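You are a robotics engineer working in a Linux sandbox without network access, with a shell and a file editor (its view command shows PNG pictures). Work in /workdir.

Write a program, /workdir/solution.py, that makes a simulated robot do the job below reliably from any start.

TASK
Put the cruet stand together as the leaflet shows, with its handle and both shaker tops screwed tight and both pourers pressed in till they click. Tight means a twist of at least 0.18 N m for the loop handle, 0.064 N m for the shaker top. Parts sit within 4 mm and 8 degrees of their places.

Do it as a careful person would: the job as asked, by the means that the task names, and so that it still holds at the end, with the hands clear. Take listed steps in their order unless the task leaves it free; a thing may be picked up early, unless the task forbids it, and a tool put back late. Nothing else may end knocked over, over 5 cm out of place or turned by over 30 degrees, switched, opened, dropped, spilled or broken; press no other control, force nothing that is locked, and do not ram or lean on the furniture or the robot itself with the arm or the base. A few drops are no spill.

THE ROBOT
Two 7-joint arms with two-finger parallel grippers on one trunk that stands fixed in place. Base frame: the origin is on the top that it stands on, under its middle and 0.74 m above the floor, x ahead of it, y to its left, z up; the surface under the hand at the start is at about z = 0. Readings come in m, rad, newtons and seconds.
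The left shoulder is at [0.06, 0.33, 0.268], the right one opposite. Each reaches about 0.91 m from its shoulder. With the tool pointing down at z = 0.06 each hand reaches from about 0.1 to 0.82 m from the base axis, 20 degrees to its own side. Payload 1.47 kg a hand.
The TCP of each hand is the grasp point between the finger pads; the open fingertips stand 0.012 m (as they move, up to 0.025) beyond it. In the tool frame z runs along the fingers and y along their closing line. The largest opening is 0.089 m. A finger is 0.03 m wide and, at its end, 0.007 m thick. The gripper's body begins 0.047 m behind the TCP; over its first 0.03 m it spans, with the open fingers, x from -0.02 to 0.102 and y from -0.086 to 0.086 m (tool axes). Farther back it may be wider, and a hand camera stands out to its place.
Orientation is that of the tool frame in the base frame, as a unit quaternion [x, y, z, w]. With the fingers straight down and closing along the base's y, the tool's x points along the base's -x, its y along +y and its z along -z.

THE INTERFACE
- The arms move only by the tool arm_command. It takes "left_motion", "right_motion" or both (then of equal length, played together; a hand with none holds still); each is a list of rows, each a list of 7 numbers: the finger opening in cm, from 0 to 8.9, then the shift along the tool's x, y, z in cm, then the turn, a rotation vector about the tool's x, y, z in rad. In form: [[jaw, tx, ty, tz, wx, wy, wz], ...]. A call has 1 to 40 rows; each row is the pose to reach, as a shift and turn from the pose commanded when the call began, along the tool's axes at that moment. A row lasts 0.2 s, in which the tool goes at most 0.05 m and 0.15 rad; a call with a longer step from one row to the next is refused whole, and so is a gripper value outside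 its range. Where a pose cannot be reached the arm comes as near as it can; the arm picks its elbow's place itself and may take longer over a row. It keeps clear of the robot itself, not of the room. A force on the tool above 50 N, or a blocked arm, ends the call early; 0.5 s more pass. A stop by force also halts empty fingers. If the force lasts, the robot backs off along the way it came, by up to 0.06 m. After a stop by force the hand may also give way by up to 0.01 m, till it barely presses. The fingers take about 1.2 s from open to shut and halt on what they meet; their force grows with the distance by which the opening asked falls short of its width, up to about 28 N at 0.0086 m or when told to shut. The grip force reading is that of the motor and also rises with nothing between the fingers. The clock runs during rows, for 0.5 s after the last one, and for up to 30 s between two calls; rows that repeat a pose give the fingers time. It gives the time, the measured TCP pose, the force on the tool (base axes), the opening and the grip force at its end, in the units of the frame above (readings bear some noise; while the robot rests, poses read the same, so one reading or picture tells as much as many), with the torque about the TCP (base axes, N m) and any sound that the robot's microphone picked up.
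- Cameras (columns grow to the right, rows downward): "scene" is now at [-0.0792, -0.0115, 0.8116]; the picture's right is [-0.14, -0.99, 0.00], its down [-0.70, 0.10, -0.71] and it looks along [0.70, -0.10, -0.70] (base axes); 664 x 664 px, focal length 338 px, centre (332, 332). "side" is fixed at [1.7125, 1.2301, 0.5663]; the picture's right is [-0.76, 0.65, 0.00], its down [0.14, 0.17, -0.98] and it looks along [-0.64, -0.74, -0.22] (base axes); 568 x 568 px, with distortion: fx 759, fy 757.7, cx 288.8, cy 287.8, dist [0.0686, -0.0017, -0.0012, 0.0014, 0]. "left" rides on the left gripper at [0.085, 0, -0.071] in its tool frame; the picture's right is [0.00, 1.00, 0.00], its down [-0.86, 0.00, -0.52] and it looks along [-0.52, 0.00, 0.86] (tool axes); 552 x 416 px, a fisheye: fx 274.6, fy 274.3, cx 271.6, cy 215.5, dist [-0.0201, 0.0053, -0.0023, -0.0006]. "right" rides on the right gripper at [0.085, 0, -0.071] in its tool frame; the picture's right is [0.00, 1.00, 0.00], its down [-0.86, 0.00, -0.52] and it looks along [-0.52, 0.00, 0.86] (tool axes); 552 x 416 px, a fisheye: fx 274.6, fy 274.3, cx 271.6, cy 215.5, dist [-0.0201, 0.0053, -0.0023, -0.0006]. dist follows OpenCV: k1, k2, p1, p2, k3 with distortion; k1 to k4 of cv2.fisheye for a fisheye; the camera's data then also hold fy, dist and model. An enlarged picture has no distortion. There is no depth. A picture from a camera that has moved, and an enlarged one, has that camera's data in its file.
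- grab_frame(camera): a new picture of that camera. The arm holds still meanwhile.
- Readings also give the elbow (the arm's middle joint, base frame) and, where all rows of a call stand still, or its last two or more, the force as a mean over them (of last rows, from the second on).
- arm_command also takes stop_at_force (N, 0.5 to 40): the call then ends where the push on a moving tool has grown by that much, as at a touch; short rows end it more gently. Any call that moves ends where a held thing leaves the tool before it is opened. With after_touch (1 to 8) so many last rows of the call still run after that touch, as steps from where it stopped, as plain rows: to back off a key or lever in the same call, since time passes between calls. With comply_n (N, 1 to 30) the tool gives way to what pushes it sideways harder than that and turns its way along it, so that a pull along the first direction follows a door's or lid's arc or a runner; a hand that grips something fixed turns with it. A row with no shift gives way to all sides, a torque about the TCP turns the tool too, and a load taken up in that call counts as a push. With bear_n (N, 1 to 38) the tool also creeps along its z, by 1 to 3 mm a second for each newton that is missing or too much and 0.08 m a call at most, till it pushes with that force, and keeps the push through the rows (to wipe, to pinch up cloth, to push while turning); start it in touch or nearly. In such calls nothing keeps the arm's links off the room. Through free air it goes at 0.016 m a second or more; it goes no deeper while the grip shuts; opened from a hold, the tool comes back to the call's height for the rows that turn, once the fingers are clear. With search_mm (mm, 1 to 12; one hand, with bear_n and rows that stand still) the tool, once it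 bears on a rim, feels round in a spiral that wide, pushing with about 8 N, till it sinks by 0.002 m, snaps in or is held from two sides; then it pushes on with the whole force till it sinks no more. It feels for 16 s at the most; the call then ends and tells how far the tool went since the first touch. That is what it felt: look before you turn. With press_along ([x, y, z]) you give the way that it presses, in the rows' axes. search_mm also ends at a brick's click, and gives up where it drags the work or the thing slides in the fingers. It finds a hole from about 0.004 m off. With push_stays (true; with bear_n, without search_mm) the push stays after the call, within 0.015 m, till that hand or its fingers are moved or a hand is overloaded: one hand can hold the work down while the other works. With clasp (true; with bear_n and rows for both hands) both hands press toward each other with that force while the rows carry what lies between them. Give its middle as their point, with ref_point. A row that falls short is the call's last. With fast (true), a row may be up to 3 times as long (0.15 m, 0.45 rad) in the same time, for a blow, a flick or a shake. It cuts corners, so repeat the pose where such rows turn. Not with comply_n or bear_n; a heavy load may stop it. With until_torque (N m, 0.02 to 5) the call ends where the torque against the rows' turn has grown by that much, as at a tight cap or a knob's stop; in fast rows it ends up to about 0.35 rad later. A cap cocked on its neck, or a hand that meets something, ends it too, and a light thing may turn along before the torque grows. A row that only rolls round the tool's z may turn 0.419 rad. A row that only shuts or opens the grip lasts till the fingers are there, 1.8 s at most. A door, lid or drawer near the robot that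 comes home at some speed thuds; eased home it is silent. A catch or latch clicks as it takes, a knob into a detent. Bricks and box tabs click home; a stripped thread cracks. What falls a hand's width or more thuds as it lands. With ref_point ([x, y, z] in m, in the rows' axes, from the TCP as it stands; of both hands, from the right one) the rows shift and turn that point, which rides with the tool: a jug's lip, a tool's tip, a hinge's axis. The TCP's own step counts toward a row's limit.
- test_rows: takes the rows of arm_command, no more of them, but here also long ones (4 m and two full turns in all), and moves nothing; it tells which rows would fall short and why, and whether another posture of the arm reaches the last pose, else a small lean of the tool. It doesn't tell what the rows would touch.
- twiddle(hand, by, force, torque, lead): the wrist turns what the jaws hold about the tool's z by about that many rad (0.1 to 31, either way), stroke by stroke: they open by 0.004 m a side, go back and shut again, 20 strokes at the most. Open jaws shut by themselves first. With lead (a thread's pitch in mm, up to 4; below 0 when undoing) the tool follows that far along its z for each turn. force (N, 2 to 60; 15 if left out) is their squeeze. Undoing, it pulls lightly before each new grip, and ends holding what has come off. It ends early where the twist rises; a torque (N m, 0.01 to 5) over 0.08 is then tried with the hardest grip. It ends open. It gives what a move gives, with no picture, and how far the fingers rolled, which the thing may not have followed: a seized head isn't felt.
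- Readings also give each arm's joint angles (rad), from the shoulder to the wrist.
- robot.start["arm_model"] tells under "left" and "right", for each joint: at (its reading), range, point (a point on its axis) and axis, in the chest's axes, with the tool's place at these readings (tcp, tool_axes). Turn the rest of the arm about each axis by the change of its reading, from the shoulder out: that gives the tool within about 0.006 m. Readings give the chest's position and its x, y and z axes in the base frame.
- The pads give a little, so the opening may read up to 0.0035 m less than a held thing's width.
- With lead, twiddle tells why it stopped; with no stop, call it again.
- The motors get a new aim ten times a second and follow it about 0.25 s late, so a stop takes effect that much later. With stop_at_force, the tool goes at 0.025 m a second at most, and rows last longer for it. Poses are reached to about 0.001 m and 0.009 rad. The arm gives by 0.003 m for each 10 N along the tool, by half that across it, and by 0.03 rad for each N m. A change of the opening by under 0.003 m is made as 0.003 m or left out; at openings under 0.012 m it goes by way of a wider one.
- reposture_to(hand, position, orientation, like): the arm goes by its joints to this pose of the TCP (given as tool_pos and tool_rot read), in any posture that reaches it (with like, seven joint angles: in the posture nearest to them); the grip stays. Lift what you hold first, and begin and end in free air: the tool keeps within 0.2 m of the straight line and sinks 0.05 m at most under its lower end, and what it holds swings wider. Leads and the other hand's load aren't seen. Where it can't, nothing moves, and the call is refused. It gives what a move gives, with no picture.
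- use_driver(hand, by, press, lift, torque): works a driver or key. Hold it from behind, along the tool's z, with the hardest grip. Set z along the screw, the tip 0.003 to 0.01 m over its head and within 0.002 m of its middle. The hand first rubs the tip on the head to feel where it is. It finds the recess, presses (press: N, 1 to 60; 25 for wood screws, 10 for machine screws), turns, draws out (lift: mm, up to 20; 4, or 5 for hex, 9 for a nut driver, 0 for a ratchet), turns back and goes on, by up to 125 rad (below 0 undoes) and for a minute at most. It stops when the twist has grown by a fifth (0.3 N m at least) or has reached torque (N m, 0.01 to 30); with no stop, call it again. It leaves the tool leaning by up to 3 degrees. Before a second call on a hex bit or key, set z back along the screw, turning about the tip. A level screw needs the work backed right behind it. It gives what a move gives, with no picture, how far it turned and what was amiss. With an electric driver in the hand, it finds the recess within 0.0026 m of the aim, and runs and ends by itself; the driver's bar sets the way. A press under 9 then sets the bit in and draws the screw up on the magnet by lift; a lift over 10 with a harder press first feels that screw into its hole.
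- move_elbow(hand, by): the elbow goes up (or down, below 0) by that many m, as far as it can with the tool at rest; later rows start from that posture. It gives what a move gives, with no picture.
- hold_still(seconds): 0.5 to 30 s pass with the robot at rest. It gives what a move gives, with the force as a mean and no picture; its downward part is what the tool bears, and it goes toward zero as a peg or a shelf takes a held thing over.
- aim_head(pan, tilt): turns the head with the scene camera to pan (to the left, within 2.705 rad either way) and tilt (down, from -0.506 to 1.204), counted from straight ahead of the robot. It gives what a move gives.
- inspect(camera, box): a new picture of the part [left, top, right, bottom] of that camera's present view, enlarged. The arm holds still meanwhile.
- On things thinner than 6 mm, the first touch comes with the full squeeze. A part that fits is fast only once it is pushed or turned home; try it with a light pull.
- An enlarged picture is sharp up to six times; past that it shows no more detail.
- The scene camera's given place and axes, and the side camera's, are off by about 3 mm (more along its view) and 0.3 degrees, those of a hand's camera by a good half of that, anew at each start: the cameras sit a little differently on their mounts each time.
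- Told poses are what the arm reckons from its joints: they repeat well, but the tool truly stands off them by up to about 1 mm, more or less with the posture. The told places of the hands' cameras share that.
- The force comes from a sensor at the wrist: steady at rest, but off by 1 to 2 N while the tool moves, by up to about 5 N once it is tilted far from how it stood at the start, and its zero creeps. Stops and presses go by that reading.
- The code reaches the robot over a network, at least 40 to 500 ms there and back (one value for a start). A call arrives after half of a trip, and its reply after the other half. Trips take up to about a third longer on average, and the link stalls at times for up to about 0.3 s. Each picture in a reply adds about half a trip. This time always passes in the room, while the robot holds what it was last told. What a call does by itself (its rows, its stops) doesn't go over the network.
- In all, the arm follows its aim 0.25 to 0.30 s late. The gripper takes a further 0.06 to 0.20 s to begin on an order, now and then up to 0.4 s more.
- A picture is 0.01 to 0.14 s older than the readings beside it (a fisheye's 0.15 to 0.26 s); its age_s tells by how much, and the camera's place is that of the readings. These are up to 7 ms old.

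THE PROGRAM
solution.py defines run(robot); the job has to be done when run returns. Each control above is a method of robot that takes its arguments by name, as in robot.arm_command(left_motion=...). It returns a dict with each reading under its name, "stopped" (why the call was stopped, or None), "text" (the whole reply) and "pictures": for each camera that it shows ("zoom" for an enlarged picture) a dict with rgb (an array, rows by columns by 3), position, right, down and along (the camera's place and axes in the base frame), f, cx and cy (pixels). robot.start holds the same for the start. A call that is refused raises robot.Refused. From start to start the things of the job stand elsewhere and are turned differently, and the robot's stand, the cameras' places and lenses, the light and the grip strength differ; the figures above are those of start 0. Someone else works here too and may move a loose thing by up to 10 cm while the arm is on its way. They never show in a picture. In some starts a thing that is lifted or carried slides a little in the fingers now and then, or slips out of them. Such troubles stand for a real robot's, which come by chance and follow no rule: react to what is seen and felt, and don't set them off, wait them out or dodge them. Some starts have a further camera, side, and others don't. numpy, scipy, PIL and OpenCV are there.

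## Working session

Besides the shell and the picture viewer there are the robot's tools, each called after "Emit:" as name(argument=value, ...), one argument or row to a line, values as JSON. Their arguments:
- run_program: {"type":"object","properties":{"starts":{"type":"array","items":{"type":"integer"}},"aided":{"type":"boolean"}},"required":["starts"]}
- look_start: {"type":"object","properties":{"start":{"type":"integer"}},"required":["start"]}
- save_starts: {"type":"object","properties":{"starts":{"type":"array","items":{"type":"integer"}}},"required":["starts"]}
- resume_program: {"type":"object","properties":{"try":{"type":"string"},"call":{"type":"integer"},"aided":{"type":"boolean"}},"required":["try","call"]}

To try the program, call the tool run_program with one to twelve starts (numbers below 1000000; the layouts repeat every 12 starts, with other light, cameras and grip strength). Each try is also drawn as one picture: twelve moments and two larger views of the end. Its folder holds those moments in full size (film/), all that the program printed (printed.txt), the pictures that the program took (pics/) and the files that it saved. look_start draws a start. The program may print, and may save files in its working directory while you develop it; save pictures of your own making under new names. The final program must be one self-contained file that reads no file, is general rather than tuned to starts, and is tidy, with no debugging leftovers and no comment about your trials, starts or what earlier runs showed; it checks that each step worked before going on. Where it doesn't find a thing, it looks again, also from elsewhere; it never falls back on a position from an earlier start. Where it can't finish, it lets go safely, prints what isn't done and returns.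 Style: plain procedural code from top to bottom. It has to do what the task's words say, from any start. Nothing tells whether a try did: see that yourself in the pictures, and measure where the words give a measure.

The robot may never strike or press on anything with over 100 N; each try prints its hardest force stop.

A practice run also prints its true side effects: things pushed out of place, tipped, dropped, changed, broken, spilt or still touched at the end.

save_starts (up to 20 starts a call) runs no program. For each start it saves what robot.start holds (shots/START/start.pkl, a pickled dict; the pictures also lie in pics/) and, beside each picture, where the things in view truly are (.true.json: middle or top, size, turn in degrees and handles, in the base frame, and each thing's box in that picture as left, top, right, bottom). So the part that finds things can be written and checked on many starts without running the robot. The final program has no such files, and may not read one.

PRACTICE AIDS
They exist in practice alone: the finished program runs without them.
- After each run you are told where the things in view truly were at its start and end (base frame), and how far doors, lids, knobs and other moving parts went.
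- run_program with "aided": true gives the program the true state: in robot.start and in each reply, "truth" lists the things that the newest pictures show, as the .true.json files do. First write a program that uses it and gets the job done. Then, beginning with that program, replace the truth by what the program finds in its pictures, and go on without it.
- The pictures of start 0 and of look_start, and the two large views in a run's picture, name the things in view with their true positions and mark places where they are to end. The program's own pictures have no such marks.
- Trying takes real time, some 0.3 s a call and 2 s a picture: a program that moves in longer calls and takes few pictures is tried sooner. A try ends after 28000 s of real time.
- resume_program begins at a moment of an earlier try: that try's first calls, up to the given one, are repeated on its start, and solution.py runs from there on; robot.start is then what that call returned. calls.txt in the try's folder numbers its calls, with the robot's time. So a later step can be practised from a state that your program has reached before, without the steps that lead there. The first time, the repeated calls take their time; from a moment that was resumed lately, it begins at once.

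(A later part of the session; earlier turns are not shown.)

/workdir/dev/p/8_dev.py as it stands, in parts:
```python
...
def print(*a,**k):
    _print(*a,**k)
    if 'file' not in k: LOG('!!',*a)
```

Emit:
run_program(
  starts=[137,138,139,140,141,142],
)

```text
start 137: the program ran to its end; ended at 1262 s after 687 calls; force stops 0; side effects: none; picture: runs/062_start137/film.png
truly, at the start (base frame, m): cruet stand dish middle [0.586, -0.139, 0.044], turned 12.0 degrees; ring carrier middle [0.471, -0.462, 0.038], turned 98.0 degrees; oil cruet middle [0.616, -0.386, 0.059], turned 98.0 degrees; vinegar cruet middle [0.468, 0.095, 0.059], turned 96.0 degrees; salt shaker middle [0.567, 0.106, 0.035], turned 96.0 degrees; pepper shaker middle [0.627, -0.466, 0.035], turned 98.0 degrees; toothpick holder middle [0.657, 0.111, 0.038], turned 96.0 degrees; loop handle middle [0.577, -0.548, 0.052], turned 98.0 degrees; pourer middle [0.673, 0.288, 0.016], turned -13.0 degrees; pourer middle [0.584, 0.257, 0.016], turned -43.0 degrees; shaker top middle [0.468, 0.194, 0.013], turned 83.0 degrees; shaker top middle [0.559, 0.185, 0.013], turned 75.0 degrees; cruet leaflet middle [0.223, -0.038, 0.133], turned 86.0 degrees; right cruet tray middle [0.559, 0.176, 0.008], turned 96.0 degrees; red staff t-shirt middle [0.512, 0.487, 0.044], its own corners (two of the hem, then the upper outer ends) [[0.521, 0.393, 0.005], [0.493, 0.497, 0.002], [0.642, 0.406, 0.012], [0.453, 0.417, 0.001]], the middle of its top edge [0.545, 0.598, 0.005], 12% lying open
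truly, at the end (base frame, m): cruet stand dish middle [0.544, -0.1, 0.044], turned -91.0 degrees; ring carrier middle [0.553, -0.101, 0.04], turned 89.0 degrees; oil cruet middle [0.513, -0.135, 0.061], turned -37.0 degrees; vinegar cruet middle [0.515, -0.064, 0.061], turned -74.0 degrees; salt shaker middle [0.57, -0.147, 0.037], turned -41.0 degrees; pepper shaker middle [0.571, -0.053, 0.037], turned 180.0 degrees; toothpick holder middle [0.595, -0.101, 0.04], turned 176.0 degrees; loop handle middle [0.544, -0.1, 0.122], turned 79.0 degrees; pourer middle [0.513, -0.135, 0.131], turned -173.0 degrees; pourer middle [0.515, -0.064, 0.131], turned 112.0 degrees; shaker top middle [0.57, -0.147, 0.065], turned -155.0 degrees; shaker top middle [0.571, -0.053, 0.065], turned -71.0 degrees; red staff t-shirt middle [0.512, 0.487, 0.044], its own corners (two of the hem, then the upper outer ends) [[0.521, 0.393, 0.005], [0.493, 0.497, 0.002], [0.642, 0.406, 0.012], [0.453, 0.417, 0.001]], the middle of its top edge [0.545, 0.598, 0.005], 12% lying open; left cruet tray middle [0.527, -0.474, 0.01], turned 98.0 degrees
The cruet stand is together.

start 138: the program ran to its end; ended at 1191 s after 631 calls; force stops 0; side effects: none; picture: runs/062_start138/film.png
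truly, at the start (base frame, m): cruet stand dish middle [0.563, -0.036, 0.044], turned 49.0 degrees; ring carrier middle [0.437, -0.322, 0.038], turned 81.0 degrees; oil cruet middle [0.598, -0.292, 0.059], turned 81.0 degrees; vinegar cruet middle [0.389, 0.264, 0.059], turned 89.0 degrees; salt shaker middle [0.489, 0.261, 0.035], turned 89.0 degrees; pepper shaker middle [0.585, -0.371, 0.035], turned 81.0 degrees; toothpick holder middle [0.579, 0.254, 0.038], turned 89.0 degrees; loop handle middle [0.514, -0.436, 0.052], turned 81.0 degrees; pourer middle [0.445, 0.474, 0.015], turned 97.0 degrees; pourer middle [0.391, 0.329, 0.016], turned -118.0 degrees; shaker top middle [0.607, 0.337, 0.013], turned -64.0 degrees; shaker top middle [0.481, 0.35, 0.013], turned 137.0 degrees; right cruet tray middle [0.491, 0.331, 0.008], turned 89.0 degrees; cruet leaflet middle [0.169, 0.002, 0.133], turned 87.0 degrees
truly, at the end (base frame, m): cruet stand dish middle [0.499, 0.005, 0.044], turned -52.0 degrees; ring carrier middle [0.505, 0.01, 0.04], turned 128.0 degrees; oil cruet middle [0.498, -0.043, 0.061], turned 151.0 degrees; vinegar cruet middle [0.454, 0.015, 0.061], turned 88.0 degrees; salt shaker middle [0.547, -0.017, 0.037], turned -13.0 degrees; pepper shaker middle [0.491, 0.058, 0.037], turned -88.0 degrees; toothpick holder middle [0.538, 0.036, 0.04], turned 118.0 degrees; loop handle middle [0.499, 0.005, 0.122], turned 129.0 degrees; pourer middle [0.454, 0.015, 0.131], turned -134.0 degrees; pourer middle [0.498, -0.043, 0.131], turned -120.0 degrees; shaker top middle [0.491, 0.058, 0.065], turned -71.0 degrees; shaker top middle [0.547, -0.017, 0.065], turned -96.0 degrees; red staff t-shirt middle [0.462, 0.637, 0.044], its own corners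 (two of the hem, then the upper outer ends) [[0.471, 0.543, 0.005], [0.443, 0.647, 0.002], [0.592, 0.556, 0.012], [0.403, 0.567, 0.001]], the middle of its top edge [0.495, 0.748, 0.005], 12% lying open; left cruet tray middle [0.487, -0.35, 0.01], turned 81.0 degrees; right cruet tray middle [0.491, 0.331, 0.008], turned 89.0 degrees
Mishap: the fingers did not get hold of the top 1.
The cruet stand is together.

start 139: the program ran to its end; ended at 1191 s after 699 calls; force stops 0; side effects: none; picture: runs/062_start139/film.png
truly, at the start (base frame, m): cruet stand dish middle [0.516, 0.134, 0.044], turned 83.0 degrees; ring carrier middle [0.42, -0.179, 0.038], turned 88.0 degrees; oil cruet middle [0.577, -0.13, 0.059], turned 88.0 degrees; vinegar cruet middle [0.397, 0.355, 0.059], turned 90.0 degrees; salt shaker middle [0.497, 0.355, 0.035], turned 90.0 degrees; pepper shaker middle [0.573, -0.21, 0.035], turned 88.0 degrees; toothpick holder middle [0.587, 0.35, 0.038], turned 90.0 degrees; loop handle middle [0.511, -0.283, 0.052], turned 88.0 degrees; pourer middle [0.411, 0.452, 0.016], turned -83.0 degrees; pourer middle [0.496, 0.588, 0.012], turned 29.0 degrees; shaker top middle [0.535, 0.417, 0.013], turned -179.0 degrees; shaker top middle [0.472, 0.435, 0.013], turned 14.0 degrees; right cruet tray middle [0.497, 0.425, 0.008], turned 90.0 degrees; cruet leaflet middle [0.176, -0.006, 0.133], turned 93.0 degrees; left cruet tray middle [0.474, -0.201, 0.01], turned 88.0 degrees
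truly, at the end (base frame, m): cruet stand dish middle [0.498, 0.068, 0.044], turned 39.0 degrees; ring carrier middle [0.505, 0.073, 0.04], turned 128.0 degrees; oil cruet middle [0.498, 0.02, 0.061], turned 138.0 degrees; vinegar cruet middle [0.453, 0.077, 0.061], turned 81.0 degrees; salt shaker middle [0.549, 0.047, 0.037], turned 86.0 degrees; pepper shaker middle [0.491, 0.12, 0.037], turned 162.0 degrees; toothpick holder middle [0.539, 0.1, 0.04], turned 149.0 degrees; loop handle middle [0.498, 0.068, 0.122], turned -49.0 degrees; pourer middle [0.498, 0.02, 0.131], turned -100.0 degrees; pourer middle [0.453, 0.077, 0.131], turned -130.0 degrees; shaker top middle [0.491, 0.12, 0.065], turned -44.0 degrees; shaker top middle [0.549, 0.047, 0.065], turned 136.0 degrees; right cruet tray middle [0.497, 0.425, 0.008], turned 90.0 degrees; red staff t-shirt middle [0.463, 0.737, 0.044], its own corners (two of the hem, then the upper outer ends) [[0.472, 0.642, 0.005], [0.444, 0.747, 0.002], [0.592, 0.656, 0.012], [0.403, 0.667, 0.001]], the middle of its top edge [0.495, 0.848, 0.005], 12% lying open; left cruet tray middle [0.474, -0.201, 0.01], turned 88.0 degrees
Mishap: the salt has slipped out of the fingers.
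Mishap: the salt has slipped out of the fingers.
The cruet stand is together.

start 140: the program ran to its end; ended at 1180 s after 614 calls; force stops 0; side effects: none; picture: runs/062_start140/film.png
truly, at the start (base frame, m): cruet stand dish middle [0.613, -0.135, 0.044], turned 176.0 degrees; ring carrier middle [0.492, -0.409, 0.038], turned 91.0 degrees; oil cruet middle [0.646, -0.353, 0.059], turned 91.0 degrees; vinegar cruet middle [0.447, 0.105, 0.059], turned 90.0 degrees; salt shaker middle [0.547, 0.105, 0.035], turned 90.0 degrees; pepper shaker middle [0.647, -0.433, 0.035], turned 91.0 degrees; toothpick holder middle [0.637, 0.1, 0.038], turned 90.0 degrees; loop handle middle [0.587, -0.508, 0.052], turned 91.0 degrees; pourer middle [0.629, 0.316, 0.015], turned 66.0 degrees; pourer middle [0.481, 0.153, 0.016], turned 159.0 degrees; shaker top middle [0.584, 0.162, 0.013], turned 5.0 degrees; shaker top middle [0.553, 0.342, 0.009], turned 46.0 degrees; cruet leaflet middle [0.223, -0.028, 0.133], turned 100.0 degrees; right cruet tray middle [0.547, 0.175, 0.008], turned 90.0 degrees
truly, at the end (base frame, m): cruet stand dish middle [0.499, -0.102, 0.044], turned -131.0 degrees; ring carrier middle [0.493, -0.096, 0.04], turned -131.0 degrees; oil cruet middle [0.546, -0.094, 0.061], turned 101.0 degrees; vinegar cruet middle [0.499, -0.149, 0.061], turned 60.0 degrees; salt shaker middle [0.51, -0.05, 0.037], turned 62.0 degrees; pepper shaker middle [0.448, -0.121, 0.037], turned -117.0 degrees; toothpick holder middle [0.461, -0.068, 0.04], turned 169.0 degrees; loop handle middle [0.499, -0.102, 0.122], turned -142.0 degrees; pourer middle [0.546, -0.094, 0.131], turned 40.0 degrees; pourer middle [0.499,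 -0.149, 0.131], turned -129.0 degrees; shaker top middle [0.448, -0.121, 0.065], turned -83.0 degrees; shaker top middle [0.51, -0.05, 0.065], turned 128.0 degrees; red staff t-shirt middle [0.513, 0.487, 0.044], its own corners (two of the hem, then the upper outer ends) [[0.521, 0.392, 0.005], [0.494, 0.497, 0.002], [0.642, 0.406, 0.012], [0.453, 0.417, 0.001]], the middle of its top edge [0.545, 0.597, 0.005], 12% lying open; left cruet tray middle [0.547, -0.429, 0.01], turned 91.0 degrees
The cruet stand is together.

start 141: the program ran to its end; ended at 1240 s after 657 calls; force stops 0; side effects: none; picture: runs/062_start141/film.png
truly, at the start (base frame, m): cruet stand dish middle [0.589, -0.125, 0.044], turned -151.0 degrees; ring carrier middle [0.476, -0.408, 0.038], turned 87.0 degrees; oil cruet middle [0.633, -0.362, 0.059], turned 87.0 degrees; vinegar cruet middle [0.463, 0.099, 0.059], turned 90.0 degrees; salt shaker middle [0.563, 0.099, 0.035], turned 90.0 degrees; pepper shaker middle [0.629, -0.442, 0.035], turned 87.0 degrees; toothpick holder middle [0.653, 0.093, 0.038], turned 90.0 degrees; loop handle middle [0.565, -0.513, 0.052], turned 87.0 degrees; pourer middle [0.527, 0.221, 0.016], turned -136.0 degrees; pourer middle [0.449, 0.318, 0.014], turned 109.0 degrees; shaker top middle [0.624, 0.272, 0.013], turned 17.0 degrees; shaker top middle [0.58, 0.18, 0.013], turned 35.0 degrees; cruet leaflet middle [0.231, -0.037, 0.133], turned 98.0 degrees; right cruet tray middle [0.563, 0.169, 0.008], turned 90.0 degrees; red staff t-shirt middle [0.513, 0.487, 0.044], its own corners (two of the hem, then the upper outer ends) [[0.521, 0.392, 0.005], [0.494, 0.497, 0.002], [0.642, 0.406, 0.012], [0.453, 0.417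, 0.001]], the middle of its top edge [0.545, 0.597, 0.005], 12% lying open
truly, at the end (base frame, m): cruet stand dish middle [0.503, -0.114, 0.044], turned -131.0 degrees; ring carrier middle [0.497, -0.108, 0.04], turned -131.0 degrees; oil cruet middle [0.55, -0.108, 0.061], turned 88.0 degrees; vinegar cruet middle [0.502, -0.161, 0.061], turned 60.0 degrees; salt shaker middle [0.515, -0.062, 0.037], turned -1.0 degrees; pepper shaker middle [0.452, -0.133, 0.037], turned -126.0 degrees; toothpick holder middle [0.465, -0.081, 0.04], turned 158.0 degrees; loop handle middle [0.503, -0.114, 0.122], turned -140.0 degrees; pourer middle [0.55, -0.108, 0.131], turned 61.0 degrees; pourer middle [0.502, -0.161, 0.131], turned -107.0 degrees; shaker top middle [0.515, -0.062, 0.065], turned -150.0 degrees; shaker top middle [0.452, -0.133, 0.065], turned 43.0 degrees; red staff t-shirt middle [0.513, 0.487, 0.044], its own corners (two of the hem, then the upper outer ends) [[0.521, 0.392, 0.005], [0.494, 0.497, 0.002], [0.642, 0.406, 0.012], [0.453, 0.417, 0.001]], the middle of its top edge [0.545, 0.597, 0.005], 12% lying open; left cruet tray middle [0.529, -0.431, 0.01], turned 87.0 degrees
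The cruet stand is together.

start 142: the program ran to its end; ended at 1118 s after 632 calls; force stops 0; side effects: none; picture: runs/062_start142/film.png
truly, at the start (base frame, m): cruet stand dish middle [0.637, -0.096, 0.044], turned 179.0 degrees; ring carrier middle [0.498, -0.452, 0.038], turned 80.0 degrees; oil cruet middle [0.659, -0.424, 0.059], turned 80.0 degrees; vinegar cruet middle [0.456, 0.109, 0.059], turned 87.0 degrees; salt shaker middle [0.556, 0.104, 0.035], turned 87.0 degrees; pepper shaker middle [0.646, -0.503, 0.035], turned 80.0 degrees; toothpick holder middle [0.646, 0.095, 0.038], turned 87.0 degrees; loop handle middle [0.574, -0.566, 0.052], turned 80.0 degrees; pourer middle [0.459, 0.224, 0.016], turned -68.0 degrees; pourer middle [0.51, 0.162, 0.016], turned 151.0 degrees; shaker top middle [0.583, 0.154, 0.013], turned 40.0 degrees; shaker top middle [0.664, 0.19, 0.013], turned 177.0 degrees; cruet leaflet middle [0.232, -0.117, 0.133], turned 92.0 degrees; right cruet tray middle [0.56, 0.174, 0.008], turned 87.0 degrees; red staff t-shirt middle [0.513, 0.487, 0.044], its own corners (two of the hem, then the upper outer ends) [[0.521, 0.392, 0.005], [0.494, 0.497, 0.002], [0.642, 0.406, 0.012], [0.453, 0.417, 0.001]], the middle of its top edge [0.545, 0.597, 0.005], 12% lying open
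truly, at the end (base frame, m): cruet stand dish middle [0.499, -0.102, 0.044], turned -112.0 degrees; ring carrier middle [0.491, -0.098, 0.04], turned -112.0 degrees; oil cruet middle [0.541, -0.079, 0.061], turned 110.0 degrees; vinegar cruet middle [0.514, -0.145, 0.061], turned 76.0 degrees; salt shaker middle [0.493, -0.048, 0.037], turned 92.0 degrees; pepper shaker middle [0.458, -0.135, 0.037], turned -21.0 degrees; toothpick holder middle [0.451, -0.082, 0.04], turned -44.0 degrees; loop handle middle [0.499, -0.102, 0.122], turned -114.0 degrees; pourer middle [0.514, -0.145, 0.131], turned -87.0 degrees; pourer middle [0.541, -0.079, 0.131], turned 39.0 degrees; shaker top middle [0.493, -0.048, 0.065], turned -155.0 degrees; shaker top middle [0.458, -0.135, 0.065], turned 116.0 degrees; red staff t-shirt middle [0.513, 0.487, 0.044], its own corners (two of the hem, then the upper outer ends) [[0.521, 0.392, 0.005], [0.494, 0.497, 0.002], [0.642, 0.406, 0.012], [0.453, 0.417, 0.001]], the middle of its top edge [0.545, 0.597, 0.005], 12% lying open; left cruet tray middle [0.548, -0.481, 0.01], turned 80.0 degrees
The cruet stand is together.
```

```bash
cd /workdir; grep -n "^2[34][0-9]" runs/061_start135/calls.txt | sed -n 4,12p | cut -c1-150; cat > solution.py <<'E'
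import numpy as np
from scipy.spatial.transform import Rotation
def run(robot):
    def step(deg=0, down=0):
        r = robot.arm_command(right_motion=[[0,0,0,down/10,0,0,np.radians(deg)]])
        A = Rotation.from_quat(r['right_tool_rot']).as_matrix()
        return f"{np.degrees(np.arctan2(-A[0,1],A[1,1]))%360:.1f}:{r['right_ft_torque'][2]}", r
    def truth():
        T={t['name']:t['yaw'] for t in robot.inspect(camera='right',box=[150,100,400,350]).get('truth',[])}
        print('  true',T.get('loop handle'),T.get('ring carrier'))
    truth()
    for _ in range(2): s,r=step(0,3); print(s,r['right_ft_force'])
    for deg,n in ((-1,24),(1,30),(-1,12),(1,12),(-3,10),(3,10)):
        print(deg,' '.join(step(deg)[0] for _ in range(n))); truth()
E
```

```text
233:233 442.4 s arm_command
234:234 443.5 s arm_command
235:235 444.4 s arm_command
236:236 445.4 s arm_command
237:237 446.3 s arm_command
238:238 447.3 s arm_command
239:239 448.3 s arm_command
240:240 450.1 s arm_command
241:241 451.6 s arm_command
```

Emit:
resume_program(
  try="061_start135",
  call=239,
  aided=true,
)

```text
start 135: the program crashed; ended at 449 s after 1 calls; force stops 0; side effects: cruet handle is still touched; picture: runs/063_start135/film.png
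truly, at the start (base frame, m): cruet stand dish middle [0.522, -0.132, 0.044], turned 4.0 degrees; ring carrier middle [0.448, -0.5, 0.038], turned 91.0 degrees; oil cruet middle [0.601, -0.443, 0.059], turned 91.0 degrees; vinegar cruet middle [0.447, 0.105, 0.059], turned 90.0 degrees; salt shaker middle [0.547, 0.105, 0.035], turned 90.0 degrees; pepper shaker middle [0.602, -0.523, 0.035], turned 91.0 degrees; toothpick holder middle [0.637, 0.1, 0.038], turned 90.0 degrees; loop handle middle [0.543, -0.599, 0.052], turned 91.0 degrees; pourer middle [0.543, 0.19, 0.016], turned -87.0 degrees; pourer middle [0.451, 0.175, 0.016], turned 150.0 degrees; shaker top middle [0.599, 0.204, 0.013], turned -80.0 degrees; shaker top middle [0.484, 0.338, 0.009], turned -84.0 degrees; cruet leaflet middle [0.227, -0.126, 0.133], turned 88.0 degrees; right cruet tray middle [0.547, 0.175, 0.008], turned 90.0 degrees; red staff t-shirt middle [0.513, 0.487, 0.044], its own corners (two of the hem, then the upper outer ends) [[0.521, 0.392, 0.005], [0.494, 0.497, 0.002], [0.642, 0.406, 0.012], [0.453, 0.417, 0.001]], the middle of its top edge [0.545, 0.597, 0.005], 12% lying open
truly, at the end (base frame, m): cruet stand dish middle [0.5, -0.1, 0.044], turned 9.0 degrees; ring carrier middle [0.498, -0.092, 0.04], turned -172.0 degrees; oil cruet middle [0.601, -0.443, 0.059], turned 91.0 degrees; vinegar cruet middle [0.447, 0.105, 0.059], turned 90.0 degrees; salt shaker middle [0.547, 0.105, 0.035], turned 90.0 degrees; pepper shaker middle [0.602, -0.523, 0.035], turned 91.0 degrees; toothpick holder middle [0.637, 0.1, 0.038], turned 90.0 degrees; loop handle middle [0.5, -0.1, 0.122], turned -167.0 degrees; pourer middle [0.543, 0.19, 0.016], turned -87.0 degrees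; pourer middle [0.451, 0.175, 0.016], turned 150.0 degrees; shaker top middle [0.599, 0.204, 0.013], turned -80.0 degrees; shaker top middle [0.484, 0.338, 0.009], turned -84.0 degrees; cruet leaflet middle [0.227, -0.126, 0.133], turned 88.0 degrees; red staff t-shirt middle [0.513, 0.487, 0.044], its own corners (two of the hem, then the upper outer ends) [[0.521, 0.392, 0.005], [0.494, 0.497, 0.002], [0.642, 0.406, 0.012], [0.453, 0.417, 0.001]], the middle of its top edge [0.545, 0.597, 0.005], 12% lying open; right cruet tray middle [0.547, 0.175, 0.008], turned 90.0 degrees; left cruet tray middle [0.502, -0.519, 0.01], turned 91.0 degrees
Traceback (most recent call last):
  File "solution.py", line 11, in run
    truth()
    ~~~~~^^
  File "solution.py", line 9, in truth
    T={t['name']:t['yaw'] for t in robot.inspect(camera='right',box=[150,100,400,350]).get('truth',[])}
                 ~^^^^^^^
KeyError: 'yaw'
```

```bash
cd /workdir && ls dev dev/p && cat dev/build.sh && cat solution.py | head -80
```

```text
dev:
acc.py
armchk.py
armfit.py
brief.sh
build.sh
cal.pkl
cal.py
dv.py
exp_arm.py
exp_arm2.py
geo.py
hrel.py
kin.py
leaf.pkl
leantest.py
lib0.py
lib1.py
lint.py
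log.sh
mem.py
mis.sh
mkresume.py
mont.py
off.py
old
old10
old11
old2
old3
old4
old5
old6
old7
old8
old9
p
reg.py
reg2.py
replay.py
sol_048.py
sol_057.py
sol_062.py
sub.py
trays.py
vis.py

dev/p:
1_head.py
2_arm.py
3_move.py
4_see.py
5_find.py
6_task.py
7_run.py
8_dev.py
9_drop.py
9_exp.py
9_resume.py
9_slide.py
cd /workdir; cat dev/p/1_head.py dev/p/2_arm.py dev/p/3_move.py dev/p/4_see.py dev/p/5_find.py dev/p/6_task.py dev/p/7_run.py > solution.py
for f in "$@"; do cat dev/p/$f.py >> solution.py; done; python3 -m py_compile solution.py
import numpy as np
from scipy.spatial.transform import Rotation
def run(robot):
    def step(deg=0, down=0):
        r = robot.arm_command(right_motion=[[0,0,0,down/10,0,0,np.radians(deg)]])
        A = Rotation.from_quat(r['right_tool_rot']).as_matrix()
        return f"{np.degrees(np.arctan2(-A[0,1],A[1,1]))%360:.1f}:{r['right_ft_torque'][2]}", r
    def truth():
        T={t['name']:t['yaw'] for t in robot.inspect(camera='right',box=[150,100,400,350]).get('truth',[])}
        print('  true',T.get('loop handle'),T.get('ring carrier'))
    truth()
    for _ in range(2): s,r=step(0,3); print(s,r['right_ft_force'])
    for deg,n in ((-1,24),(1,30),(-1,12),(1,12),(-3,10),(3,10)):
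        print(deg,' '.join(step(deg)[0] for _ in range(n))); truth()
```

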